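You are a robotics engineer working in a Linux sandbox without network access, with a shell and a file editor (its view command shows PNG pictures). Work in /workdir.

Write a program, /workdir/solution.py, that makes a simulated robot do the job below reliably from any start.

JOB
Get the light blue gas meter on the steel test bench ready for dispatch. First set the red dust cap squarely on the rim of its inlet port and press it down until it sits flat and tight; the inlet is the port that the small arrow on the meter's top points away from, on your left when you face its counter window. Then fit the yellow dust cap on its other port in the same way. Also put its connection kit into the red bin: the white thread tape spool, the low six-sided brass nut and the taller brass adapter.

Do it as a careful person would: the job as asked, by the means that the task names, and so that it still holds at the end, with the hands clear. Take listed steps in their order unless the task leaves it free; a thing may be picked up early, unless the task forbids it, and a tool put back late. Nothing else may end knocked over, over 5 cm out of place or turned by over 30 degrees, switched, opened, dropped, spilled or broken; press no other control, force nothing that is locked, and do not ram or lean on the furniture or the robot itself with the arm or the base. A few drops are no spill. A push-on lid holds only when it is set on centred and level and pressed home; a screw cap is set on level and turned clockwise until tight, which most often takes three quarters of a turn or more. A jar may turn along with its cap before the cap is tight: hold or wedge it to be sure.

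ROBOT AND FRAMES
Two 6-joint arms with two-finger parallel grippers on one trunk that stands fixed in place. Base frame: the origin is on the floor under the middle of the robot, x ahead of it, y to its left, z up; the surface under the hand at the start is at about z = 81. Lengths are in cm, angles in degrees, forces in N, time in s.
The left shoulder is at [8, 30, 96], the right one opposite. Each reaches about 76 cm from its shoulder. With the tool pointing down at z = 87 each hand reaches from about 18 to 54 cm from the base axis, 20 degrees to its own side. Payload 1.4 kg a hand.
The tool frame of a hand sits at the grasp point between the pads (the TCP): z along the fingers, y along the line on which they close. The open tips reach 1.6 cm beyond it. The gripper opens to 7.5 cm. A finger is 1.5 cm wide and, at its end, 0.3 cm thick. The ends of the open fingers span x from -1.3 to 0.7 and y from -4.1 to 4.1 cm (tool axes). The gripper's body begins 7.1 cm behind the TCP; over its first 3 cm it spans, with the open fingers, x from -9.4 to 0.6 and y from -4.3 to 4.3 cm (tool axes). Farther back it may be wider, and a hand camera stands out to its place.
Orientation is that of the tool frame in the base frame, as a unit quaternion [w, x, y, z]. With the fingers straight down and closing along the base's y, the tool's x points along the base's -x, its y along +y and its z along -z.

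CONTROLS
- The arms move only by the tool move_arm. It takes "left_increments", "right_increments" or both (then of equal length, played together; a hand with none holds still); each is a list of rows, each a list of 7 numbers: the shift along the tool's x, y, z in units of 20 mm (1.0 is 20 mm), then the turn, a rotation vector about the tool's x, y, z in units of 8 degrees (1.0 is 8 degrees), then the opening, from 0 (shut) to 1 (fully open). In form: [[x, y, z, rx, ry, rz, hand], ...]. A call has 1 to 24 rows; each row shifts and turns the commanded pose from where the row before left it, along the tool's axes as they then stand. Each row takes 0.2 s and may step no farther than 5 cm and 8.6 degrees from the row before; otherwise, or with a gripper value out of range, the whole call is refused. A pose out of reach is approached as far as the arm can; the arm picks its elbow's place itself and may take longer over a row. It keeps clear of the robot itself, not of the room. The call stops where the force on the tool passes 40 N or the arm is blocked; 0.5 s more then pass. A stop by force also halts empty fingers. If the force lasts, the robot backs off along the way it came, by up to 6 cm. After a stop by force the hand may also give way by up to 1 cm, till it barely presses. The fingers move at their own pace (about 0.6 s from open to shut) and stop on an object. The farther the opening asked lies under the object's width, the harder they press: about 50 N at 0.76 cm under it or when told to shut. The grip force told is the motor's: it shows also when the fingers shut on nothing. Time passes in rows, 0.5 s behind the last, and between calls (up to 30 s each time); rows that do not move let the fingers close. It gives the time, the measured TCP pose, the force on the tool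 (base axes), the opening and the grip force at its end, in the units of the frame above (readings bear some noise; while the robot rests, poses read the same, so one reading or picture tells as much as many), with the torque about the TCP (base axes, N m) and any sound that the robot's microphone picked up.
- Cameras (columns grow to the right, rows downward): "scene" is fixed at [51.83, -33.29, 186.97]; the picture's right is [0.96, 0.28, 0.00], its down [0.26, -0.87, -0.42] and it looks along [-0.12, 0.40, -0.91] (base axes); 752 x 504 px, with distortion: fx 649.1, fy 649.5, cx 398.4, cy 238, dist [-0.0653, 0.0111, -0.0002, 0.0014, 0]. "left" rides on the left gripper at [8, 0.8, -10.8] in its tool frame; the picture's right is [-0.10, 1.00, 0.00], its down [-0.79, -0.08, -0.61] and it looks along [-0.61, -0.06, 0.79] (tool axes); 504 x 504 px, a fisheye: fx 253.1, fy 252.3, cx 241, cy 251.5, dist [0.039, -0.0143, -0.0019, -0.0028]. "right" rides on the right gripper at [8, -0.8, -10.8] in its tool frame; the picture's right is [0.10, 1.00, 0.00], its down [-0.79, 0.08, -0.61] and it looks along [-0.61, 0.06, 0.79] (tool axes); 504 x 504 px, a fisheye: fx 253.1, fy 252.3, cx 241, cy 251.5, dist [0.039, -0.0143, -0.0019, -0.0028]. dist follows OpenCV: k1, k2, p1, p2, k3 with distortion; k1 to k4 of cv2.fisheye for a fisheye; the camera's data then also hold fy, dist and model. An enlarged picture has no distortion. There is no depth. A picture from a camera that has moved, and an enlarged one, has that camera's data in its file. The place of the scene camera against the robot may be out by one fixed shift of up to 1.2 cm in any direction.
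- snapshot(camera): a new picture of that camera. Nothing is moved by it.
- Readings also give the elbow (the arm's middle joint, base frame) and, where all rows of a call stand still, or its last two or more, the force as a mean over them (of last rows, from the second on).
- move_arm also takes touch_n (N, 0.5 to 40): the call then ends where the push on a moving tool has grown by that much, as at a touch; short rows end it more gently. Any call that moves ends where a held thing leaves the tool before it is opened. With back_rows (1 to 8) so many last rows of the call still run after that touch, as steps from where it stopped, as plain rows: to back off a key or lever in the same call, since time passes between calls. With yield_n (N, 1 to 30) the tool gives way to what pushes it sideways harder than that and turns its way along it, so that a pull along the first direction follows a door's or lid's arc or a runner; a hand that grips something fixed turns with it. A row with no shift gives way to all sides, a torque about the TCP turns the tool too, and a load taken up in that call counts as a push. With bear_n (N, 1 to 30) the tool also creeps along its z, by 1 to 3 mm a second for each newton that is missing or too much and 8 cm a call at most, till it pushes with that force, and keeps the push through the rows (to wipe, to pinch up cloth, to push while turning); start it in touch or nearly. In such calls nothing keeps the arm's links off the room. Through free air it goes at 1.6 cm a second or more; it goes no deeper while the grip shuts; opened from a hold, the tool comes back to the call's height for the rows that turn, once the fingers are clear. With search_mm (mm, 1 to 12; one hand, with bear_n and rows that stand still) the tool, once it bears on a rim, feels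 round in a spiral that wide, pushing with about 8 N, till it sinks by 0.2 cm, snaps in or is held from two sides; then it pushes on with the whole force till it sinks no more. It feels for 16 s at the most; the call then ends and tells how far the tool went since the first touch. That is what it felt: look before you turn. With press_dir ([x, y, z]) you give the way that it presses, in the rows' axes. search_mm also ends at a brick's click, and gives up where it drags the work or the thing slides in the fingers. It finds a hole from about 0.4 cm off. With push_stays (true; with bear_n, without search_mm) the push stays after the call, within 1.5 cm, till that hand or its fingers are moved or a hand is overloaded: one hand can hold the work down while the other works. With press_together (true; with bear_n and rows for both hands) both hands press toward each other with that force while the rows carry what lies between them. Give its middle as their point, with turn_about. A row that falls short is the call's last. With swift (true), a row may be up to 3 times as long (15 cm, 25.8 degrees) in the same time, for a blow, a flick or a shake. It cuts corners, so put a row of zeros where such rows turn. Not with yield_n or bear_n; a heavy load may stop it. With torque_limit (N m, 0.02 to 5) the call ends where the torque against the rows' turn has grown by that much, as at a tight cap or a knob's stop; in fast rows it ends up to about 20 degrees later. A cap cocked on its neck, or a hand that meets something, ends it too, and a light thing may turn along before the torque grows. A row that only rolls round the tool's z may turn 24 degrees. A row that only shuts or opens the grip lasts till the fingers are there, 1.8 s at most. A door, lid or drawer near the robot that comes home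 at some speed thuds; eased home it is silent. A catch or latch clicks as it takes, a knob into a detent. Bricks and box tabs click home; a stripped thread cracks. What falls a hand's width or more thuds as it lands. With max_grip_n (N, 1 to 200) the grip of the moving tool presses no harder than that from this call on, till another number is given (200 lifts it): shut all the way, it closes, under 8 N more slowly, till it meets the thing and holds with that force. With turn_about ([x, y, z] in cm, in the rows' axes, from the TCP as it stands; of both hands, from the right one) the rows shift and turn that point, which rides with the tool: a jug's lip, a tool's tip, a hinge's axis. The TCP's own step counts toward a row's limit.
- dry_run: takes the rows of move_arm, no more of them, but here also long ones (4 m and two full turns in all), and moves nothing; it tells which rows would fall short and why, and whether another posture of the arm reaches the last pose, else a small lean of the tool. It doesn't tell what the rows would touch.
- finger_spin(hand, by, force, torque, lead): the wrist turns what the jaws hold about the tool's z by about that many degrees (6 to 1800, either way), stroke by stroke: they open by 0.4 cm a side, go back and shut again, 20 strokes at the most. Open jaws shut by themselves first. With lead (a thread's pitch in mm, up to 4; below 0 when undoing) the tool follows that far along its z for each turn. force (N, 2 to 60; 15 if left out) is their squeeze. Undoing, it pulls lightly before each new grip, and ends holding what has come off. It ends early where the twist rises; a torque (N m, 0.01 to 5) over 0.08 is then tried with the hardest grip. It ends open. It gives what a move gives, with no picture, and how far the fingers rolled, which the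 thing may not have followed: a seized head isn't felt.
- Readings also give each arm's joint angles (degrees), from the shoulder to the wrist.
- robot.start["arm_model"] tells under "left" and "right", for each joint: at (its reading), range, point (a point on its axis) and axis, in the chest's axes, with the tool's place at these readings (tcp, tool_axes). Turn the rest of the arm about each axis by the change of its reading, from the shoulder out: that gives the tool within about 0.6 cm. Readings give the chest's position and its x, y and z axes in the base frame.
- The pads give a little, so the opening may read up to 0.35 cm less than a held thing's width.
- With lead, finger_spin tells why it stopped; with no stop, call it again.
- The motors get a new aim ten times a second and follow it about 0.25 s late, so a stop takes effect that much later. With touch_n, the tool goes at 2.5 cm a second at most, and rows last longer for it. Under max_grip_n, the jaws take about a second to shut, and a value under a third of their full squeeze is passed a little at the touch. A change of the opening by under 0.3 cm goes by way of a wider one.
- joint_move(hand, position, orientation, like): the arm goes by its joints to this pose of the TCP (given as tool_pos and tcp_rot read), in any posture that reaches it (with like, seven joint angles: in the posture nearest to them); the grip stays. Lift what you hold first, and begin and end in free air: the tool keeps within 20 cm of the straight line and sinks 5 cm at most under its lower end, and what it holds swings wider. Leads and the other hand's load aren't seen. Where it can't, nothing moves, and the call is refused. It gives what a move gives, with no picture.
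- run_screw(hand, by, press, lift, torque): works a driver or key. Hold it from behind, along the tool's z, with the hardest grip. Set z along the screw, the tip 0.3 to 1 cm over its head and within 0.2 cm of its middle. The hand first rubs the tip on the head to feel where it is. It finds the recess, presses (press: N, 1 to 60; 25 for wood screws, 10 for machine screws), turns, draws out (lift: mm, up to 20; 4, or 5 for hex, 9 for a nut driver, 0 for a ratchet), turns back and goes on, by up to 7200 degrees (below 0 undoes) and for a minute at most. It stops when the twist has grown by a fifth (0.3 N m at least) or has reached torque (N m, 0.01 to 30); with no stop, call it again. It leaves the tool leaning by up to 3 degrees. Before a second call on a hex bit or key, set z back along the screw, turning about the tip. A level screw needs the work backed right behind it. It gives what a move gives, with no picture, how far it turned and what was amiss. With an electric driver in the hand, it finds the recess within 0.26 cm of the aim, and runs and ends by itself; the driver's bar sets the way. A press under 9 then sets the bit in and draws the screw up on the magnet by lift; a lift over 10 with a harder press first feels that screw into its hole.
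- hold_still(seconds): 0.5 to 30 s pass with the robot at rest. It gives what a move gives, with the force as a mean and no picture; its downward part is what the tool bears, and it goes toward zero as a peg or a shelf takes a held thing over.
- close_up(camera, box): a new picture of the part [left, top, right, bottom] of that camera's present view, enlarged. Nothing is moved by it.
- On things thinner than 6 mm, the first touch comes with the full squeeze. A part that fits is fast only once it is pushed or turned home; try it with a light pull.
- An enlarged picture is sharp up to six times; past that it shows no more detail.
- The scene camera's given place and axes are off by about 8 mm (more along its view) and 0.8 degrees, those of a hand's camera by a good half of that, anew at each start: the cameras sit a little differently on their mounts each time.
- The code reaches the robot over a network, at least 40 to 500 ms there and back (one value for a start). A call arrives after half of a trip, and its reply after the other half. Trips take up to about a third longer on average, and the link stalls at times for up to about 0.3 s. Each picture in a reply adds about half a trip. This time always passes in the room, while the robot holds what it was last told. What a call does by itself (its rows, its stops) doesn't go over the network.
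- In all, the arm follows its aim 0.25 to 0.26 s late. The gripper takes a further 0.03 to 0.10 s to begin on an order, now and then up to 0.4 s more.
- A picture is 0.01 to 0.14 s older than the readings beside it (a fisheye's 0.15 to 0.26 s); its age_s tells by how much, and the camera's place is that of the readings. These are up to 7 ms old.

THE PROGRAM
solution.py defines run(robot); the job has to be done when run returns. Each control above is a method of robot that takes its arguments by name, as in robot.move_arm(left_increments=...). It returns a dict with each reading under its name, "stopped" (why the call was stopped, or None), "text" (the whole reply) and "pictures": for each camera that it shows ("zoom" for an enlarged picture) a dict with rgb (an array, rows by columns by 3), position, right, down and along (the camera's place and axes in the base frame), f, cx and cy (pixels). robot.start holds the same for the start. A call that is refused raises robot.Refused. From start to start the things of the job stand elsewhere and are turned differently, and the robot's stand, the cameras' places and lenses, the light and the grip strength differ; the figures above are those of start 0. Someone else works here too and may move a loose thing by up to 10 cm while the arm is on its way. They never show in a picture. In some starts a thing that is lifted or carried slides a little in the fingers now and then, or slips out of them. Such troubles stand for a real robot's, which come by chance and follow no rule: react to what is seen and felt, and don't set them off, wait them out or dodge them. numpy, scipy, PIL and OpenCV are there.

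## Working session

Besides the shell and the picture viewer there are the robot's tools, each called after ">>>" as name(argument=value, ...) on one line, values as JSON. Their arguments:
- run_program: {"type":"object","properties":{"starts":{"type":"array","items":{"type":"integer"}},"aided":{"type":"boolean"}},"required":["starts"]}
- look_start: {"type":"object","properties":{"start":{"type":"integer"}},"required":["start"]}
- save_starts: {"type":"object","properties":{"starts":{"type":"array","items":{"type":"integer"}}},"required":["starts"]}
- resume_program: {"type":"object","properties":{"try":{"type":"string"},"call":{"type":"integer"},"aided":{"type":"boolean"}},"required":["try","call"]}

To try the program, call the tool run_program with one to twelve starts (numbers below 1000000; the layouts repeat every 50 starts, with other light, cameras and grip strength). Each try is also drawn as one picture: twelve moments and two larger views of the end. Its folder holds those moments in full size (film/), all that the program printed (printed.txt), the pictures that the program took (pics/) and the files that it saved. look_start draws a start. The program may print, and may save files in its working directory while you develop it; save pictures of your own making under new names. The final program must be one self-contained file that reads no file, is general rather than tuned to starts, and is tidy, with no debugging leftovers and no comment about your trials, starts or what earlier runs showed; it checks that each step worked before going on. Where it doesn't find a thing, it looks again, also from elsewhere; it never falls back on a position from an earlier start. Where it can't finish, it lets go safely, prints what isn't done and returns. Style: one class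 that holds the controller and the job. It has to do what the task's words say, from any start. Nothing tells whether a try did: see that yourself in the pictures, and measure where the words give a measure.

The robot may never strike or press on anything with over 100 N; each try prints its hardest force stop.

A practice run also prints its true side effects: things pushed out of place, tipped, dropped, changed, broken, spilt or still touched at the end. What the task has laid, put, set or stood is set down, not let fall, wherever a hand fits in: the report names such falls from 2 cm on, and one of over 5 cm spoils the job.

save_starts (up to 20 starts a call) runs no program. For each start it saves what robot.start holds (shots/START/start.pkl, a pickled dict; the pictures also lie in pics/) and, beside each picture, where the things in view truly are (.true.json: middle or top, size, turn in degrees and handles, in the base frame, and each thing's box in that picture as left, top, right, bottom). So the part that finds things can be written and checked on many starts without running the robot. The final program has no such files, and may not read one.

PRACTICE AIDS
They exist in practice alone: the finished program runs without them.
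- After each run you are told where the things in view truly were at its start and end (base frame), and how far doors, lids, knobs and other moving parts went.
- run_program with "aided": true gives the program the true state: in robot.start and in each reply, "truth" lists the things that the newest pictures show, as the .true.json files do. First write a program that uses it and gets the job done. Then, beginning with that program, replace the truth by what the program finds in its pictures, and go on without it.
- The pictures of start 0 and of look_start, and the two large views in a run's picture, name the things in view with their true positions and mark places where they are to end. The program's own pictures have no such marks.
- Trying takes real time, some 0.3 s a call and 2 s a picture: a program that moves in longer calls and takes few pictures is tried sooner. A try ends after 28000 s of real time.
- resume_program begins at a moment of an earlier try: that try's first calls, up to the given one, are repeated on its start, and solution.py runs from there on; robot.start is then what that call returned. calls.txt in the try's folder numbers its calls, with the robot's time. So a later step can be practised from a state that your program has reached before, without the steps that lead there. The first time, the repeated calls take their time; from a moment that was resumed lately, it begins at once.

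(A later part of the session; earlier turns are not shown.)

```bash
cd /workdir; cat src/e_fit.py src/e_spot.py src/f_arm.py
```

```text
# ---------------------------------------------------------------- fitting shapes to pictures

def drawn(view, shape, origin, axes):
    """A shape's outline at a pose: points, their pixels, normals toward the face beside them, contrasts."""
    points, directions, beside, contrast = outline(shape.parts, (view.eye - origin) @ axes, shape.spacing)
    points = points @ axes.T + origin
    pixels = project(view, points)
    normals = unit(project(view, points + 0.05 * directions @ axes.T) - pixels)[:, ::-1] * [1, -1]
    toward = np.sum(normals * (project(view, beside @ axes.T + origin) - pixels), -1)
    return points, pixels, normals * np.where(toward < 0, -1, 1)[:, None], contrast


def slopes(view, colour, blur):
    """Gradients of the three channels and of the colour's tint, as two images of four channels."""
    smooth = cv2.GaussianBlur(view.rgb, (0, 0), blur)
    image = np.dstack([np.sqrt(smooth + 10), cv2.GaussianBlur(tint(view.rgb, colour), (0, 0), blur)])
    return [cv2.Sobel(image, cv2.CV_32F, *order) * blur / 8 for order in ((1, 0), (0, 1))]


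def edge_strength(dx, dy, normal_x, normal_y):
    """Strength of an edge across a normal, from 0 to 1, and the signed rise of the tint along it."""
    across, along = dx * normal_x + dy * normal_y, dx * normal_y - dy * normal_x
    plain = np.maximum(length(across[..., :3]) - 1.5 * length(along[..., :3]) - 0.03, 0)
    rise = np.sign(across[..., 3]) * np.maximum(np.abs(across[..., 3]) - np.abs(along[..., 3]), 0)
    return plain / (plain + 0.25), rise / (np.abs(rise) + 0.15)


def search(view, shape, poses, reach):
    """Slide the outline of each pose over the picture by up to reach cm; returns the moved poses, best first."""
    distance = length(poses[0][0] - view.eye)
    step = max(1.0, view.focal[0] / distance * shape.spacing * 0.3)
    small = [cv2.resize(image, None, fx=1 / step, fy=1 / step, interpolation=cv2.INTER_AREA)
             for image in slopes(view, shape.colour, 0.7 * step)]
    span = min(int(reach * view.focal[0] / distance / step) + 1, max(small[0].shape) // 2)
    maps = [[np.pad(layer, 2 * span) for layer in edge_strength(*small, *normal)]
            for normal in polygon(16).astype(np.float32)]
    found = []
    for origin, axes in poses:
        _, pixels, normals, contrast = drawn(view, shape, origin, axes)
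        cells = np.rint((pixels + 0.5) / step - 0.5).astype(int) + span
        bins = np.rint(np.arctan2(normals[:, 1], normals[:, 0]) * 8 / np.pi).astype(int) % 16
        total = np.zeros((2 * span + 1,) * 2, np.float32)
        for (u, v), (plain, rise), sign in zip(cells, (maps[b] for b in bins), contrast):
            if 0 <= u < plain.shape[1] - 2 * span and 0 <= v < plain.shape[0] - 2 * span:
                window = np.s_[v:v + 2 * span + 1, u:u + 2 * span + 1]
                total += plain[window] + sign * rise[window] if sign else plain[window]
        _, score, _, peak = cv2.minMaxLoc(total / len(cells))
        ray = sight_line(view, project(view, origin) + (np.array(peak) - span) * step)
        found.append((score, view.eye + ray * length(origin - view.eye), axes))
    return [(origin, axes) for _, origin, axes in sorted(found, key=lambda entry: -entry[0])]


def refine(view, shape, origin, axes, lean):
    """Pull the outline onto the picture's edges. The pose may lean by about lean degrees from where it began.

    Returns the pose, its covariance (shift, then turn) and the share of the outline that lies on an edge.
    """
    first_origin, first_axes = origin, axes
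    scale = view.focal[0] / length(origin - view.eye)
    spread = np.array([2, 2, 2, lean, lean, 8 if shape.period else 0.01])
    for width in (1.0, 0.7, 0.5, 0.35, 0.25, 0.2, 0.2):
        width = max(2.5, width * shape.spacing * scale)
        dx, dy = slopes(view, shape.colour, max(0.8, width / 5))
        points, pixels, normals, contrast = drawn(view, shape, origin, axes)
        offsets = np.linspace(-width, width, 41)
        lines = pixels[:, None] + normals[:, None] * offsets[:, None]
        plain, rise = edge_strength(sample(dx, lines), sample(dy, lines), normals[:, :1, None], normals[:, 1:, None])
        strength = (plain + contrast[:, None] * rise) * inside(view, lines)
        peaks = (strength >= np.roll(strength, 1, 1)) & (strength >= np.roll(strength, -1, 1))
        peaks[:, [0, -1]] = False
        appeal = strength * peaks * np.exp(-0.5 * (offsets / width) ** 2)
        gaps, support = offsets[appeal.argmax(1)], np.clip(appeal.max(1) / 0.4, 0, 1)
        moves = [np.broadcast_to(axis, points.shape) for axis in np.eye(3)]
        moves += [np.cross(np.radians(axis), points - origin) for axis in axes.T]
        jacobian = np.stack([np.sum((project(view, points + 0.01 * m) - pixels) * normals, 1) * 100 for m in moves], 1)
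        drift = np.r_[origin - first_origin, to_vector(first_axes.T @ axes)]
        noise = np.hypot(0.5, 0.02 * scale) * np.sqrt(len(points) / 10)
        change = np.zeros(6)
        for _ in range(6):
            weights = support / (1 + ((gaps - jacobian @ change) / (0.25 * width)) ** 2) / noise ** 2
            covariance = np.linalg.inv(jacobian.T @ (weights[:, None] * jacobian) + np.diag(spread ** -2.0))
            change = covariance @ (jacobian.T @ (weights * gaps) - drift / spread ** 2)
        origin, axes = origin + change[:3], axes @ to_matrix(change[3:])
    close = np.abs(gaps - jacobian @ change) < 0.5 * width
    shown = inside(view, pixels)
    return SimpleNamespace(origin=origin, axes=axes, covariance=covariance, shown=shown.mean(),
                           support=np.sum(support * close) / max(shown.sum(), 1))



def best_fit(view, shape, poses, reach, lean):
    """The best supported of the fits that begin near these poses."""
    fits = [refine(view, shape, *pose, lean) for pose in search(view, shape, poses, reach)[:3]]
    return max(fits, key=lambda fit: fit.support)

# ---------------------------------------------------------------- reading pictures

def blurred(plan, radius):
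    return cv2.GaussianBlur(plan, (0, 0), radius / PLAN_CELL)


def spots(view, shape, level, count):
    """Places where a thing whose origin is at this level may stand, the likeliest first."""
    x, y = np.meshgrid(np.arange(28, 88, PLAN_CELL), np.arange(-65, 70, PLAN_CELL))
    pixels = project(view, np.dstack([x, y, np.full_like(x, level + 0.6 * shape.height)]))
    seen = inside(view, pixels)
    plan = sample(view.rgb, pixels)
    radius = min(shape.half)
    if shape.colour == 'white':
        grey = blurred(plan.mean(-1), 0.14)
        slope = cv2.Sobel(grey, cv2.CV_32F, 1, 0) + 1j * cv2.Sobel(grey, cv2.CV_32F, 0, 1)
        doubled = slope ** 2 / (np.abs(slope) ** 2 + 12 ** 2) * seen
        offset = np.add.outer(1j * np.arange(-16, 17), np.arange(-16, 17)) * PLAN_CELL + 1e-6
        rings = sum(np.exp(-0.5 * ((np.abs(offset) - r) / 0.22) ** 2) for r in (radius, 0.43 * radius))
        kernel = rings / rings.sum() * (offset / np.abs(offset)) ** 2
        score = cv2.filter2D(doubled.real, -1, kernel.real) + cv2.filter2D(doubled.imag, -1, kernel.imag)
    else:
        amount = tint(plan, shape.colour) * seen
        reach = int((length(shape.half) + 1.2) / PLAN_CELL)
        ring = cv2.circle(np.zeros((2 * reach + 1,) * 2, np.uint8), (reach, reach), reach, 1)
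        core = blurred(amount, 0.6 * radius)
        score = core * (1 - 0.75 * cv2.dilate(blurred(amount, 0.25 * radius), ring))
    score = np.ascontiguousarray(score * seen)
    places = []
    for _ in range(count):
        _, best, _, (column, row) = cv2.minMaxLoc(score)
        if best < 0.08:
            break
        places.append(np.array([x[row, column], y[row, column], level]))
        cv2.circle(score, (column, row), int(1.6 * radius / PLAN_CELL), 0, -1)
    return places


def arrow_match(view, origin, yaw):
    """How much better the mark 'IN >' on the meter's top reads along yaw than against it."""
    x, y = np.meshgrid(np.arange(-60, 61) / 20, np.arange(-32, 33) / 20)
    grey = sample(view.rgb, project(view, origin + np.dstack([x, y, 0 * x]) @ turn(2, yaw).T)).mean(-1)
    strokes = [[(-1.65, -0.5), (-1.65, 0.5)], [(-1.2, -0.5), (-1.2, 0.5), (-0.35, -0.5), (-0.35, 0.5)],
               [(0.95, 0.38), (1.75, 0), (0.95, -0.38)]]
    mark = np.full((41, 97), 255, np.uint8)
    cv2.polylines(mark, [np.rint(np.array(stroke) * 20 + [48, 20]).astype(np.int32) for stroke in strokes], False, 0, 3)
    mark = cv2.GaussianBlur(mark.astype(np.float32), (0, 0), 1.5)
    along, against = (cv2.matchTemplate(grey, m.copy(), cv2.TM_CCOEFF_NORMED).max() for m in (mark, mark[::-1, ::-1]))
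    return along - against


def lip_match(view, origin, yaw):
    """Positive if the bin's low lip is at its -y end, going by whether its farther end has a wall above the lip."""
    axes = turn(2, yaw)
    away = np.sign((origin - view.eye) @ axes)
    x, z = np.meshgrid(np.linspace(-1, 3.5, 10), np.linspace(5.8, 7.2, 5))
    wall = origin + (np.dstack([x, np.full_like(x, 7.7), z]) * [*away[:2], 1]) @ axes.T
    return away[1] * (tint(sample(view.rgb, project(view, wall)), 'red').mean() - 0.5)


def front_edge(view, near):
    """The x of the first long, sharp line across the way from a thing on the bench to the robot; None if none shows."""
    back, across = np.meshgrid(np.arange(0, 32, 0.15), np.arange(-16, 16, 0.4))
    lines = []
    for slant in np.linspace(-0.12, 0.12, 17):
        pixels = project(view, np.dstack([near[0] - back + slant * across, near[1] + across, 0 * back + near[2]]))
        steps = np.abs(cv2.Sobel(np.sqrt(sample(view.rgb, pixels).mean(-1) + 10), cv2.CV_32F, 1, 0))
        sharp = cv2.dilate(steps, np.ones((1, 3))) > 2.0
        seen = inside(view, pixels)
        lines.append((sharp & seen).sum(0) / np.maximum(seen.sum(0), 35))
    found = np.flatnonzero(np.max(lines, 0) > 0.62)
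    return near[0] - back[0, found[0]] - 0.3 if len(found) else None


def mount_error(view):
    """Shift that puts a hand camera, given in the tool frame, where the dark outline of the open fingers says it is."""
    corners = np.array([(-2.77, 3.75, -1.5), (-0.46, 3.75, 1.47), (0.65, 3.75, 1.47), (0.65, 4.03, 1.47),
                        (0.65, 4.5, -1.2), (0.65, 4.93, -2.2)])
    finger = np.linspace(corners[:-1], corners[1:], 9)[1:-1].reshape(-1, 3)
    fingers = np.vstack([finger, finger * [1, -1, 1]])
    grey = view.rgb.mean(-1)
    dark = np.uint8(grey < np.percentile(grey, [15, 55]).mean())
    depth = cv2.distanceTransform(dark, cv2.DIST_L2, 0) - cv2.distanceTransform(1 - dark, cv2.DIST_L2, 0) - dark + 0.5

    def misfit(shift):
        return map_coordinates(depth, project(view, fingers - shift).T[::-1], order=1, mode='nearest')

    shift = np.zeros(3)
    for pixels in (30, 6, 1):
        shift = least_squares(misfit, shift, loss='cauchy', f_scale=pixels, x_scale=0.1).x
    return shift if np.median(np.abs(misfit(shift))) < 2 else None

# ---------------------------------------------------------------- the arms and their room

JOINT_LOW = np.array([-140, -88, 14, -88, 2, -118])
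JOINT_HIGH = np.array([140, 118, 175, 88, 178, 118])
JOINT_RESERVE = np.array([5, 5, 20, 6, 8, 8])
STIFFNESS = np.array([80, 80, 80, 10, 10, 10])  # N m per radian
FRICTION = np.array([0.22, 0.55, 0.45, 0.3, 0.3, 0.25])  # by how much a command leads a joint that just moves
MOST_LEAD = np.array([1.0, 2.2, 2.2, 2.5, 1.5, 1.5])
WRIST_TO_TCP = np.array([4.4, 0, 16.63])
PAD = np.array([-0.1, 0, 0.8])  # the middle of the pads' ends
TIP_CORNER = np.array([0.65, 0, 1.6])  # the corner of the fingertips that is lowest when the tool is tilted


def forward(hand, joints):
    """Tool pose for six joint angles (or a stack of them), with each joint's axis and a point on it."""
    s = SIDE[hand]
    q = np.moveaxis(joints, -1, 0)
    frame = turn(2, -s * q[0])
    point = np.broadcast_to([6, 30 * s, 96], frame.shape[:-1])
    axes, points = [-s * frame[..., 2]], [point]
    for link, axis, sign, angle in (([2, 0, 0], 1, 1, q[1]), ([0, 0, 26.4], 1, 1, q[2]), ([-6, 0, 24.5], 1, 1, q[3]),
                                    ([0, 0, 7.4], 0, -s, q[4] - 90), ([0, 0, 0], 2, -s, q[5])):
        point = point + frame @ link
        axes.append(sign * frame[..., axis])
        points.append(point)
        frame = frame @ turn(axis, sign * angle)
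    return point + frame @ WRIST_TO_TCP, frame, np.stack(axes, -2), np.stack(points, -2)


def inverse(hand, position, frame):
    """Joint angles for a tool pose (or a stack of them); a pose out of reach gives a stretched elbow."""
    s = SIDE[hand]
    x, y, z = np.moveaxis(position - frame @ WRIST_TO_TCP - [6, 30 * s, 96], -1, 0)
    azimuth = np.degrees(np.arctan2(y, x))
    wrist = turn(2, -azimuth) @ frame
    pitch = np.arctan2(wrist[..., 0, 2], wrist[..., 2, 2]) % (2 * np.pi)
    yaw, roll = -np.arcsin(wrist[..., 1, 2]), np.arctan2(wrist[..., 1, 0], wrist[..., 1, 1])
    out, up = np.hypot(x, y) - 2 - 7.4 * np.sin(pitch), z - 7.4 * np.cos(pitch)
    bend = np.arccos(np.clip((out ** 2 + up ** 2 - 26.4 ** 2 - 25.22 ** 2) / (2 * 26.4 * 25.22), -1, 1))
    shoulder = np.arctan2(out, up) - np.arctan2(25.22 * np.sin(bend), 26.4 + 25.22 * np.cos(bend))
    shoulder, elbow = np.degrees(shoulder), np.degrees(bend) + 13.76
    return np.stack([-s * azimuth, shoulder, elbow, np.degrees(pitch) - shoulder - elbow,
                     90 - s * np.degrees(yaw), -s * np.degrees(roll)], -1)


def reachable(joints, reserve=1.0):
    return np.all((joints > JOINT_LOW + reserve * JOINT_RESERVE) & (joints < JOINT_HIGH - reserve * 6), -1)


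def slant(hand, positions, frames, height):
    """The level step back, for each cm of rise, that a tool needs to get this much higher within reach."""
    steps = -0.9 * heading_of(frames)
    for share in (0.6, 0.3, 0):
        step = -share * heading_of(frames)
        fits = reachable(inverse(hand, positions + height * (UP + step), frames), 0.8)
        steps = np.where(fits[..., None], step, steps)
    return steps


def hand_spheres(hand, opening):
    """Spheres (x, y, z, radius) in the tool frame that stand for the gripper and its camera."""
    chains = [[(-4.4, 0, -10.5, 3.2), (-4.4, 0, -16.6, 3.5), (-7, 0, -18, 4)],
              [(1, 0, -12.1, 0.7), (8, 0.8 * SIDE[hand], -12.1, 0.7)], [(8.8, 0.9 * SIDE[hand], -11.8, 1.6)] * 2]
    for s in (1, -1):
        sections = [(0.15, 1.45, 0.15), (0.3, 0, 0.3), (0.65, -2, 0.65), (1.1, -4, 1.1), (2.3, -6.3, 1.3)]
        for edge in ([0.5, 0.35, 0, -0.45, -0.6], [-0.45, -1.8, -3.5, -5.2, -8.2]):
            chains.append([(x, s * (opening / 2 + y), z, r) for x, (y, z, r) in zip(edge, sections)])
        chains.append([(-0.6, s * (opening / 2 + 2.3), -6.3, 1.3), (-8.2, s * (opening / 2 + 2.3), -6.3, 1.3)])
        chains.append([(-0.3, 0, -8, 0.9), (-0.3, s * 3.4, -8, 0.9), (-0.3, s * 3.4, -10, 0.9), (-8.5, s * 3.4, -9, 0.9)])
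    spheres = []
    for chain in map(np.array, chains):
        for a, b in zip(chain, chain[1:]):
            spheres.append(np.linspace(a, b, int(length(b - a) / max(0.9, 1.3 * a[3])) + 1, endpoint=False))
        spheres.append(chain[-1:])
    return np.vstack(spheres)


def load_spheres(held):
    """The same for a thing in the hand."""
    model = SHAPES[held.name]
    return np.array([[*(held.offset + held.axis * z), model.half[0]] for z in (0.3, model.height - 0.3)])


def solid(centre, half, low, high, yaw=0.0, corner=0.0):
    """An upright box with rounded corners, as an obstacle."""
    return np.array([*centre[:2], (low + high) / 2, half[0] - corner, half[1] - corner, (high - low) / 2, yaw, corner])


def distance_to(solids, points):
    nearest = np.full(points.shape[:-1], 99, np.float32)
    px, py, pz = np.moveaxis(points.astype(np.float32), -1, 0)
    for x, y, z, half_x, half_y, half_z, yaw, corner in np.array(solids, np.float32):
        cos, sin = np.cos(np.radians(yaw)), np.sin(np.radians(yaw))
        u, v = np.abs((px - x) * cos + (py - y) * sin) - half_x, np.abs((py - y) * cos - (px - x) * sin) - half_y
        out = np.hypot(np.maximum(u, 0), np.maximum(v, 0)) + np.minimum(np.maximum(u, v), 0) - corner
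        up = np.abs(pz - z) - half_z
        nearest = np.minimum(nearest, np.hypot(np.maximum(out, 0), np.maximum(up, 0)) + np.minimum(np.maximum(out, up), 0))
    return nearest


def clearance(hand, joints, spheres, solids, forearm=True):
    """Least distance of the spheres, and of the forearm, from the solids for each set of joint angles."""
    position, frame, _, points = forward(hand, joints)
    centres = position[..., None, :] + spheres[:, :3] @ np.swapaxes(frame, -1, -2)
    gap = (distance_to(solids, centres) - spheres[:, 3]).min(-1)
    if forearm:
        links = np.moveaxis(np.linspace(points[..., 2, :], points[..., 3, :], 6), 0, -2)
        gap = np.minimum(gap, distance_to(solids, links).min(-1) - 4.5)
    return gap


def joint_path(waypoints, step):
    """Joint angles along straight legs between waypoints, the tool moving about step cm from one to the next."""
    legs = []
    for a, b in zip(waypoints, waypoints[1:]):
        travel = length((b - a) * [0.9, 0.9, 0.75, 0.45, 0.35, 0.3])
        legs.append(np.linspace(a, b, int(travel / step) + 2)[1:])
    return np.vstack(legs)


def plan_path(hand, start, goal, spheres, solids, margin, least_x):
    """Waypoints of a short way that keeps the margin and stays beyond least_x, as far as its ends do; None if none is found."""
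    ends = np.array([start, goal])
    gaps, places = clearance(hand, ends, spheres, solids), forward(hand, ends)[0]

    def free(waypoints):
        path = joint_path(waypoints, 2.0)
        track = forward(hand, path)[0]
        needed = np.minimum(margin, (gaps - 0.3 + 0.3 * length(track[:, None] - places)).min(1))
        return track[:, 0].min() > min(least_x, *places[:, 0] - 1) and np.all(clearance(hand, path, spheres, solids) > needed)

    if free(ends):
        return ends
    generator = np.random.default_rng(0)
    for count, spread in ((1, 8), (1, 16), (2, 12), (1, 30), (2, 25), (2, 40)):
        shares = np.sort(generator.random((400, count, 1)), 1)
        vias = start + shares * (goal - start) + generator.normal(0, spread, (400, count, 6)) * [0.7, 1, 1, 1, 0.5, 0.2]
        vias = vias[reachable(vias, 0.5).all(1) & (clearance(hand, vias, spheres, solids) > margin).all(1)]
        routes = [np.vstack([start, via, goal]) for via in vias]
        for route in sorted(routes, key=lambda route: len(joint_path(route, 1.0)))[:80]:
            if free(route):
                return route
    return None
```

```bash
cd /workdir; sed -n 1,400p src/g_job.py
```

```text
# ---------------------------------------------------------------- the job

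class Job:
    """Moves the arms, keeps track of the things and does the job. A step that fails raises RuntimeError."""

    def __init__(self, robot):
        self.robot = robot
        self.reading = robot.start
        self.snapped = False
        self.aim = {hand: self.joints(hand) for hand in SIDE}  # the joint angles last commanded
        self.opening = dict.fromkeys(SIDE, FULL_OPENING)
        self.held = dict.fromkeys(SIDE)
        self.skew = {hand: np.eye(3) for hand in SIDE}  # the true tool axes in those that the motors tell
        self.doubt = {hand: 3.5 ** 2 * np.eye(3) for hand in SIDE}  # the covariance of the skew
        self.mount = {hand: np.zeros(3) for hand in SIDE}
        self.lenses = {camera: make_view(picture) for camera, picture in robot.start['pictures'].items()}
        self.gains = {camera: white_balance(lens.rgb) for camera, lens in self.lenses.items()}
        self.shapes = dict(SHAPES)
        self.things = {}
        self.capped = []
        self.stowed = {}  # where the things in the bin stand, in the bin's own frame
        self.bench = BENCH  # as the readings of the hand at work have it
        self.edge = None

    # ------------------------------------------------------------ moving

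    def pose(self, hand):
        w, x, y, z = self.reading[hand + '_tcp_rot']
        return np.array(self.reading[hand + '_tool_pos']), Rotation.from_quat([x, y, z, w]).as_matrix()

    def joints(self, hand):
        return inverse(hand, *self.pose(hand))

    def play(self, hand, path):
        """Command the tool through the poses of these joint angles."""
        path = np.array(path)
        while len(path):
            positions, frames = forward(hand, np.vstack([self.aim[hand], path[:24]]))[:2]
            shifts = np.einsum('nji,nj->ni', frames[:-1], np.diff(positions, axis=0)) / 2
            turns = to_vector(np.swapaxes(frames[:-1], 1, 2) @ frames[1:]) / 8
            rows = np.c_[shifts, turns, np.full(len(shifts), self.opening[hand] / FULL_OPENING)]
            self.reading = self.robot.move_arm(**{hand + '_increments': rows.tolist()})
            self.snapped |= any(line.startswith('heard') and 'snap' in line for line in self.reading['text'].splitlines())
            stopped, held = self.reading['stopped'] or '', self.held[hand]
            self.aim[hand] = self.joints(hand) if stopped else path[len(rows) - 1]
            if held and ('left the tool' in stopped or self.reading[hand + '_opening'] < held.width - 1.0):
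                self.held[hand] = None
                raise RuntimeError(f'the {held.name} slipped out of the fingers')
            if stopped and 'left the tool' not in stopped:
                raise RuntimeError(stopped)
            path = path[length(path - self.aim[hand]).argmin():] if stopped else path[len(rows):]

    def set_fingers(self, hand, opening):
        self.opening[hand] = min(opening, FULL_OPENING)
        self.play(hand, [self.aim[hand]] * 4)

    def spheres(self, hand, opening):
        """The hand as it truly stands, in the tool frame that the motors tell."""
        spheres = hand_spheres(hand, opening)
        spheres[:, :3] = spheres[:, :3] @ self.skew[hand].T
        return spheres

    def solids(self, without=()):
        """What is known to stand in the room, the bench first. A bin that is left out keeps its walls."""
        edge = self.edge or 36
        back = max([edge + 27 if self.edge else 80] + [thing.origin[0] + 9 for thing in self.things.values()])
        solids = [solid((edge + 50, 0), (50, 150), 50, self.bench), solid((back + 20, 0), (20, 150), self.bench, 150),
                  solid((2, 0), (11, 38), 80, 95)]
        for name, thing in self.things.items():
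            at, yaw, model, z = thing.origin, thing.yaw, SHAPES[name], thing.origin[2]
            if name == 'meter':
                solids += [solid(at, model.half, self.bench, z, yaw, 1.5), solid(at, (10.7, 7.7), z - 15, z - 12, yaw),
                           solid(self.place(name, [0, -9, 0]), (7, 2), z - 11, z - 2.2, yaw)]
                solids += [solid(self.port(port), (2.2, 2.2), z, z + 3.9, corner=2.2)
                           for port in PORTS if port not in without]
            elif name not in without:
                solids.append(solid(at, model.half, z, z + model.height, yaw, 0 if name == 'bin' else model.half[0]))
            elif name == 'bin':
                solids += [solid(self.place(name, [x, y, 0]), half, z, z + top, yaw) for x, y, half, top in BIN_WALLS]
        return solids

    def travel(self, hand, position, frame):
        """Go to a pose by a way that keeps clear of everything known, and over the bench with a load."""
        spheres = self.spheres(hand, max(self.reading[hand + '_opening'], self.opening[hand]))
        held = self.held[hand]
        if held:
            spheres = np.vstack([spheres, load_spheres(held)])
        goal = inverse(hand, position, frame)
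        if not reachable(goal, 0.3):
            raise RuntimeError('a pose is out of reach')
        for margin, least_x in ((3.5, self.edge + 2 if held and self.edge else 0), (3.5, 0), (1.5, 0)):
            route = plan_path(hand, self.joints(hand), goal, spheres, self.solids(), margin, least_x)
            if route is not None:
                break
        else:
            raise RuntimeError('there is no free way')
        self.play(hand, np.vstack([joint_path([self.aim[hand], *route[1:]], 2.3), goal]))
        if length(self.pose(hand)[0] - position) > 3:
            self.aim[hand] = self.joints(hand)
            raise RuntimeError('the arm did not arrive')

    def creep(self, hand, position, frame, tolerance=0.12, calls=6):
        """Go straight to a nearby pose and close in on it, taking up each joint's friction."""
        if not reachable(inverse(hand, position, frame), 0.3):
            raise RuntimeError('a pose is out of reach')
        before, wanted = None, np.zeros(6)
        for _ in range(calls):
            joints = self.joints(hand)
            here, axes, joint_axes, joint_points = forward(hand, joints)
            miss = np.r_[position - here, to_vector(frame @ axes.T)] * [1, 1, 0.5, 0.03, 0.03, 0.03]
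            if length(miss[:3]) < tolerance and length(miss[3:]) < 0.04:
                break
            lead = self.aim[hand] - joints
            if before is None:
                shares = np.linspace(0, 1, int(length(miss * [1, 1, 2, 6, 6, 6])) + 2)[1:, None]
                line = inverse(hand, here + shares * (position - here), to_matrix(shares * miss[3:] / 0.03) @ axes)
                change, stuck = line[-1] - joints, 0
            else:
                jacobian = np.c_[np.radians(np.cross(joint_axes, here - joint_points)) * [1, 1, 0.5], joint_axes * 0.03].T
                change = np.linalg.solve(jacobian.T @ jacobian + 0.05 ** 2 * np.eye(6), jacobian.T @ miss)
                damping = np.where(change * lead < 0, 0.15, 0.04)
                change = 0.85 * np.linalg.solve(jacobian.T @ jacobian + np.diag(damping ** 2), jacobian.T @ miss)
                stuck = (np.abs(joints - before) < 0.3 * np.abs(wanted)) & (change * wanted > 0)
                line = joint_path([joints, joints + change], 1.0)
            way = np.sign(change)
            push = np.maximum(way * lead + 0.25 * stuck * FRICTION, FRICTION * (0.8 if before is None else 0.5))
            lead = np.clip(np.where(np.abs(change) > 0.025, way * push, lead), -MOST_LEAD, MOST_LEAD)
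            before, wanted = joints, change
            self.play(hand, joint_path([self.aim[hand], *(line + lead)], 2.3))

    def rise(self, hand, height):
        """Lift the tool as steeply as the arm can."""
        position, frame = self.pose(hand)
        for step in np.arange(height, 0, -1):
            higher = position + step * (UP + slant(hand, position, frame, step))
            if reachable(inverse(hand, higher, frame), 0.35):
                self.creep(hand, higher, frame, calls=1)
                return

    def is_parked(self, hand):
        return length(self.pose(hand)[0] - PARKED * [1, SIDE[hand], 1]) < 3

    def park(self, *hands):
        for hand in hands:
            if not self.is_parked(hand) and not self.held[hand]:
                self.travel(hand, PARKED * [1, SIDE[hand], 1], attitude(0, 45 * SIDE[hand]))

    # ------------------------------------------------------------ choosing poses

    def grips(self, hand, name):
        """For each of TILTS, at heading 0: the tool's axes, and the way from the TCP to a gripped thing's origin."""
        frames = attitude(TILTS, 0)
        levers = frames @ PAD
        levers[:, 2] = (frames @ TIP_CORNER)[:, 2] - GRIP_HEIGHT[name]
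        return frames @ self.skew[hand].T, levers

    def present_grip(self, hand):
        """The same for the thing in the hand, held upright."""
        held = self.held[hand]
        across = unit(np.array([0, 1, 0]) - held.axis[1] * held.axis)
        frame = np.array([np.cross(across, held.axis), across, held.axis])
        return frame[None], (frame @ held.offset)[None]

    def rate(self, hand, grips, target, opening, without, rises, enough=2.0):
        """Score each grip at each of HEADINGS by the room that the hand has at these rises over the target."""
        swings = turn(2, HEADINGS)
        frames = swings @ grips[0][:, None]
        positions = target - np.einsum('hij,gj->ghi', swings, grips[1])
        steps = slant(hand, positions, frames, rises[-1])
        joints = [inverse(hand, positions + rise * UP + max(rise, 0) * steps, frames) for rise in rises]
        room = np.where(reachable(joints[rises.index(0)]) & reachable(joints[-1], 0.7), enough, NO_GOOD)
        spheres = self.spheres(hand, opening)
        bench, *others = self.solids(without)
        others = [other for other in others if distance_to([other], target) < 35]
        for angles in joints:
            live = room > LEAST_ROOM
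            room[live] = np.minimum.reduce([room[live], clearance(hand, angles[live], spheres, others),
                                            clearance(hand, angles[live], spheres[spheres[:, 2] < -7.5], [bench])])
        score = np.where(room > LEAST_ROOM, room - 0.004 * np.abs(joints[0][..., 4] - 90), NO_GOOD)
        return SimpleNamespace(positions=positions, frames=frames, ways=UP + steps, score=score)

    def best(self, hand, rating, what, inertia=0.0):
        """The best pose of a rating and its way up. Inertia is the cost of each degree that the hand must turn."""
        turns = length(to_vector(self.pose(hand)[1].T @ rating.frames.reshape(-1, 3, 3))).reshape(rating.score.shape)
        index = np.unravel_index((rating.score - inertia * turns).argmax(), turns.shape)
        if rating.score[index] < NO_GOOD / 2:
            raise RuntimeError(f'there is no room for the hand at the {what}')
        return rating.positions[index], rating.frames[index], rating.ways[index]

    def viewpoint(self, hand, name, attempt):
        """A pose from which the hand's camera sees a thing well; each attempt looks from another side."""
        target = self.things[name].origin + UP * SHAPES[name].height / 2
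        radial = np.degrees(np.arctan2(target[1] - 30 * SIDE[hand], target[0] - 6))
        wanted_slope, wanted_range = {'meter': (28, 24), 'bin': (55, 28)}.get(name, (48, 23))
        slope, below, swing, distance = (grid.ravel() for grid in np.meshgrid(
            np.arange(20, 71, 7), (14, 22, 30, 38), np.arange(-50, 51, 10), np.arange(20, 45, 4)))
        frames = attitude(52 - slope + below, radial + swing) @ self.skew[hand].T
        eyes = target - distance[:, None] * (turn(2, radial + swing) @ turn(1, slope))[..., 0]
        positions = eyes - frames @ self.lenses[hand].eye
        joints = inverse(hand, positions, frames)
        cost = (np.abs(slope - wanted_slope) / 10 + np.abs(below - 22) / 12 + np.abs(distance - wanted_range) / 5
                + np.abs(swing - (0, 30, -30)[attempt % 3]) / 20 + 99 * ~reachable(joints, 0.8))
        cost += 2 * np.maximum(0, 6 - clearance(hand, joints, self.spheres(hand, FULL_OPENING), self.solids()))
        if name not in ('meter', 'bin'):
            sight = np.linspace(eyes, target, 10)[:-1]
            cost += 3 * np.maximum(0, 2.5 - distance_to(self.solids((name, 'bin')), sight).min(0))
        if self.held[hand] and self.edge:
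            cost += np.maximum(0, self.edge + 3 - positions[:, 0]) / 2
        return positions[cost.argmin()], frames[cost.argmin()]

    # ------------------------------------------------------------ the cameras

    def corrected(self, camera, view):
        """Put a hand camera's view where the camera truly is."""
        if camera in SIDE:
            lens = self.lenses[camera]
            frame = view.axes @ lens.axes.T
            view.pivot = view.eye - frame @ lens.eye
            frame = frame @ self.skew[camera]
            view.eye, view.axes = view.pivot + frame @ (lens.eye + self.mount[camera]), frame @ lens.axes
        return view

    def snapshot(self, camera):
        view = make_view(self.robot.snapshot(camera=camera)['pictures'][camera])
        view.rgb *= self.gains[camera]
        return self.corrected(camera, view)

    def zoom(self, camera, whole, middle, radius):
        """An enlarged picture of the part of a camera's view that shows a ball round a point."""
        pixels = project(whole, middle + radius * np.vstack([whole.axes.T, -whole.axes.T]))
        box = np.clip([pixels.min(0), pixels.max(0)], 0, whole.rgb.shape[1::-1])
        view = make_view(self.robot.close_up(camera=camera, box=box.astype(int).ravel().tolist())['pictures']['zoom'])
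        view.rgb *= self.gains[camera]
        return view

    def close_up(self, camera, middle, radius):
        """A close-up of a place in the room; None if it is out of the camera's view."""
        whole = SimpleNamespace(**vars(self.lenses[camera]))
        if camera in SIDE:
            position, frame = self.pose(camera)
            whole.eye, whole.axes = position + frame @ whole.eye, frame @ whole.axes
        whole = self.corrected(camera, whole)
        if inside(whole, project(whole, middle)) and unit(middle - whole.eye) @ whole.axes[:, 2] > 0.6:
            return self.corrected(camera, self.zoom(camera, whole, middle, radius))
        return None

    def in_tool_frame(self, hand, view):
        position, frame = self.pose(hand)
        view.eye, view.axes = (view.eye - position) @ frame, frame.T @ view.axes
        return view

    def calibrate(self, hand):
        """Learn how a hand's camera sits from its own fingers, seen against changing backgrounds on the way to park."""
        self.play(hand, [self.aim[hand]])
        self.lenses[hand] = self.in_tool_frame(hand, make_view(self.robot.snapshot(camera=hand)['pictures'][hand]))
        brightest = 0
        for place, heading in ((CLEAR, 0), (CLEAR, 25), (PARKED, 45), (PARKED, 90), (PARKED, 10), (PARKED, 45)):
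            goal = inverse(hand, place * [1, SIDE[hand], 1], attitude(0, heading * SIDE[hand]))
            self.play(hand, joint_path([self.aim[hand], goal, goal], 2.3))
            view = self.in_tool_frame(hand, self.zoom(hand, self.lenses[hand], np.zeros(3), 6.5))
            view.rgb = brightest = np.maximum(brightest, view.rgb)
            shift = mount_error(view) if heading == 45 else None
            if shift is not None:
                self.mount[hand] = shift
                return
        print(f'the {hand} camera could not be checked against its fingers')

    def level(self, hand, fit):
        """Learn the hand's skew from how an upright thing seems to lean, and correct the fit by it."""
        view = fit.view
        frame = view.axes @ self.lenses[hand].axes.T
        lean = np.degrees(np.cross(fit.axes[:, 2], UP))[:2]
        noise = 0.6 ** 2 * np.eye(2) + (fit.axes @ fit.covariance[3:, 3:] @ fit.axes.T)[:2, :2]
        doubt = self.doubt[hand] + 0.7 ** 2 * np.eye(3)
        gain = doubt @ frame[:2].T @ np.linalg.inv(frame[:2] @ doubt @ frame[:2].T + noise)
        self.skew[hand] = self.skew[hand] @ to_matrix(gain @ lean)
        self.doubt[hand] = doubt - gain @ frame[:2] @ doubt
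        correction = to_matrix(frame @ gain @ lean)
        fit.origin, view.eye = view.pivot + (np.array([fit.origin, view.eye]) - view.pivot) @ correction.T
        fit.axes, view.axes = correction @ fit.axes, correction @ view.axes

    # ------------------------------------------------------------ finding things

    def place(self, name, offset):
        """A point given in a thing's own frame."""
        thing = self.things[name]
        return thing.origin + turn(2, thing.yaw) @ offset

    def port(self, port):
        """The middle of a port's foot on the meter's top."""
        return self.place('meter', [PORTS[port], 0, 0])

    def match(self, view, name, origin, yaw, reach):
        """The best fit of a thing's shape near a place; any yaw is tried if none is given."""
        model = self.shapes[name]
        if not model.period:
            yaws = [yaw or 0]
        else:
            yaws = np.arange(0, model.period, 7.5) if yaw is None else yaw + np.arange(-10, 11, 5)
        by_hand = hasattr(view, 'pivot')
        ranges = 1 + np.linspace(-1, 1, 7) * min(reach / length(origin - view.eye), 0.1) if by_hand else [1]
        poses = [(view.eye + (origin - view.eye) * r, turn(2, y)) for r in ranges for y in yaws]
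        return best_fit(view, model, poses, reach, lean=4 if by_hand else 0.5)

    def examine(self, name, camera, origin, yaw, reach):
        """Fit a thing's shape to a close-up of a place. Returns the fit, or None if the thing is not there."""
        model = self.shapes[name]
        radius = length([*model.half, model.height / 2]) + 0.6 * reach
        view = self.close_up(camera, origin + UP * model.height / 2, radius)
        if view is None:
            return None
        fit = self.match(view, name, origin, yaw, reach)
        if fit.support < model.support or fit.shown < 0.6 or fit.axes[2, 2] < 0.97:
            return None
        if name in LOOKALIKES and fit.support < 0.65:
            rivals = [self.match(view, rival, fit.origin, None, 1.5) for rival in LOOKALIKES if rival != name]
            if max(rival.support for rival in rivals) > fit.support:
                return None
        if camera == 'scene':
            ray = fit.origin - view.eye
            fit.origin = view.eye + ray * (origin[2] - view.eye[2]) / ray[2]
        fit.view, fit.rise = view, fit.origin[2] - origin[2]
        return fit if abs(fit.rise) < 3.5 else None

    def record(self, name, camera, fit):
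        """Take a fit as the thing's place; False if it is the meter and its arrow cannot be read."""
        if camera in SIDE and name != 'bin':
            self.level(camera, fit)
        yaw = np.degrees(np.arctan2(fit.axes[1, 0], fit.axes[0, 0]))
        if name in ('meter', 'bin'):
            match = (arrow_match if name == 'meter' else lip_match)(fit.view, fit.origin, yaw)
            if name in self.things and (abs(match) < 0.15 or self.held.get(camera)):
                match = 90 - abs(wrap(yaw - self.things[name].yaw))
            elif abs(match) < 0.15 and name == 'meter':
                return False
            yaw += 0 if match > 0 else 180
        self.things[name] = SimpleNamespace(origin=fit.origin, yaw=yaw)
        if name == 'bin':
            for item, offset in self.stowed.items():
                self.things[item].origin = self.place('bin', offset)
        foot = fit.origin[2] - METER_HEIGHT * (name == 'meter')
        if abs(foot - self.bench) < 4 and name not in self.stowed:
            for other, thing in self.things.items():
                if other != name and not (name == 'bin' and other in self.stowed):
                    thing.origin = thing.origin + UP * (foot - self.bench)
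            self.bench = foot
        return True

    def confirm(self, name, camera, reach=2.0):
        """Measure a thing anew where it was last seen; False if it is not there."""
        thing = self.things[name]
        fit = self.examine(name, camera, thing.origin, thing.yaw if name in ('meter', 'bin') else None, reach)
        return bool(fit) and self.record(name, camera, fit)

    def scan(self, name, camera, view):
        """Search a whole picture for a thing: on the bench, and for what may have fallen, on the meter too."""
        model = self.shapes[name]
        places = spots(view, model, self.bench + METER_HEIGHT * (name == 'meter'), 5)
        if name in self.things:
            places.sort(key=lambda place: length(place - self.things[name].origin))
        if name in CAPS and 'meter' in self.things:
            top = self.things['meter'].origin
            places += [place for place in spots(view, model, top[2], 5) if length(place - top) < 13]
        fits = []
        for place in places:
            fit = self.examine(name, camera, place, None, 1.5 + 0.5 * model.half[1])
            if fit and fit.support > model.support + 0.07:
                fits.append(fit)
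                if fit.support > model.support + 0.17:
                    break
        return bool(fits) and self.record(name, camera, max(fits, key=lambda fit: fit.support))

    def survey(self, *names):
        """Look for things with the scene camera and, failing that, along the bench with the hands' cameras."""
        self.park(*SIDE)
        view = self.snapshot('scene')
        missing = [name for name in names if not self.scan(name, 'scene', view)]
        for hand in sorted(SIDE, reverse=any(name in CAPS for name in missing)):
            for position, tilt, heading in LOOKOUTS:
                if missing and not any(self.held.values()):
                    self.travel(hand, np.array(position) * [1, SIDE[hand], 1], attitude(tilt, heading * SIDE[hand]))
                    view = self.snapshot(hand)
                    missing = [name for name in missing if not self.scan(name, hand, view)]
            self.park(hand)

    def locate(self, name, wanted_hand=None):
        """Measure a thing and its small neighbours from close by, searching if need be. Returns the hand used."""
        for attempt in range(3):
            if name in self.things:
                hand = wanted_hand or ('left' if self.things[name].origin[1] > -3 else 'right')
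                self.park(*(other for other in SIDE if other != hand))
                self.travel(hand, *self.viewpoint(hand, name, attempt))
                if name not in ('meter', 'bin'):
                    for other in self.things.keys() - {name, 'meter', 'bin', *self.stowed}:
                        if length(self.things[other].origin - self.things[name].origin) < 16:
                            self.confirm(other, hand, 4.0)
                if self.confirm(name, hand, 4.0) or self.scan(name, hand, self.snapshot(hand)):
                    return hand
            self.survey(name)
```

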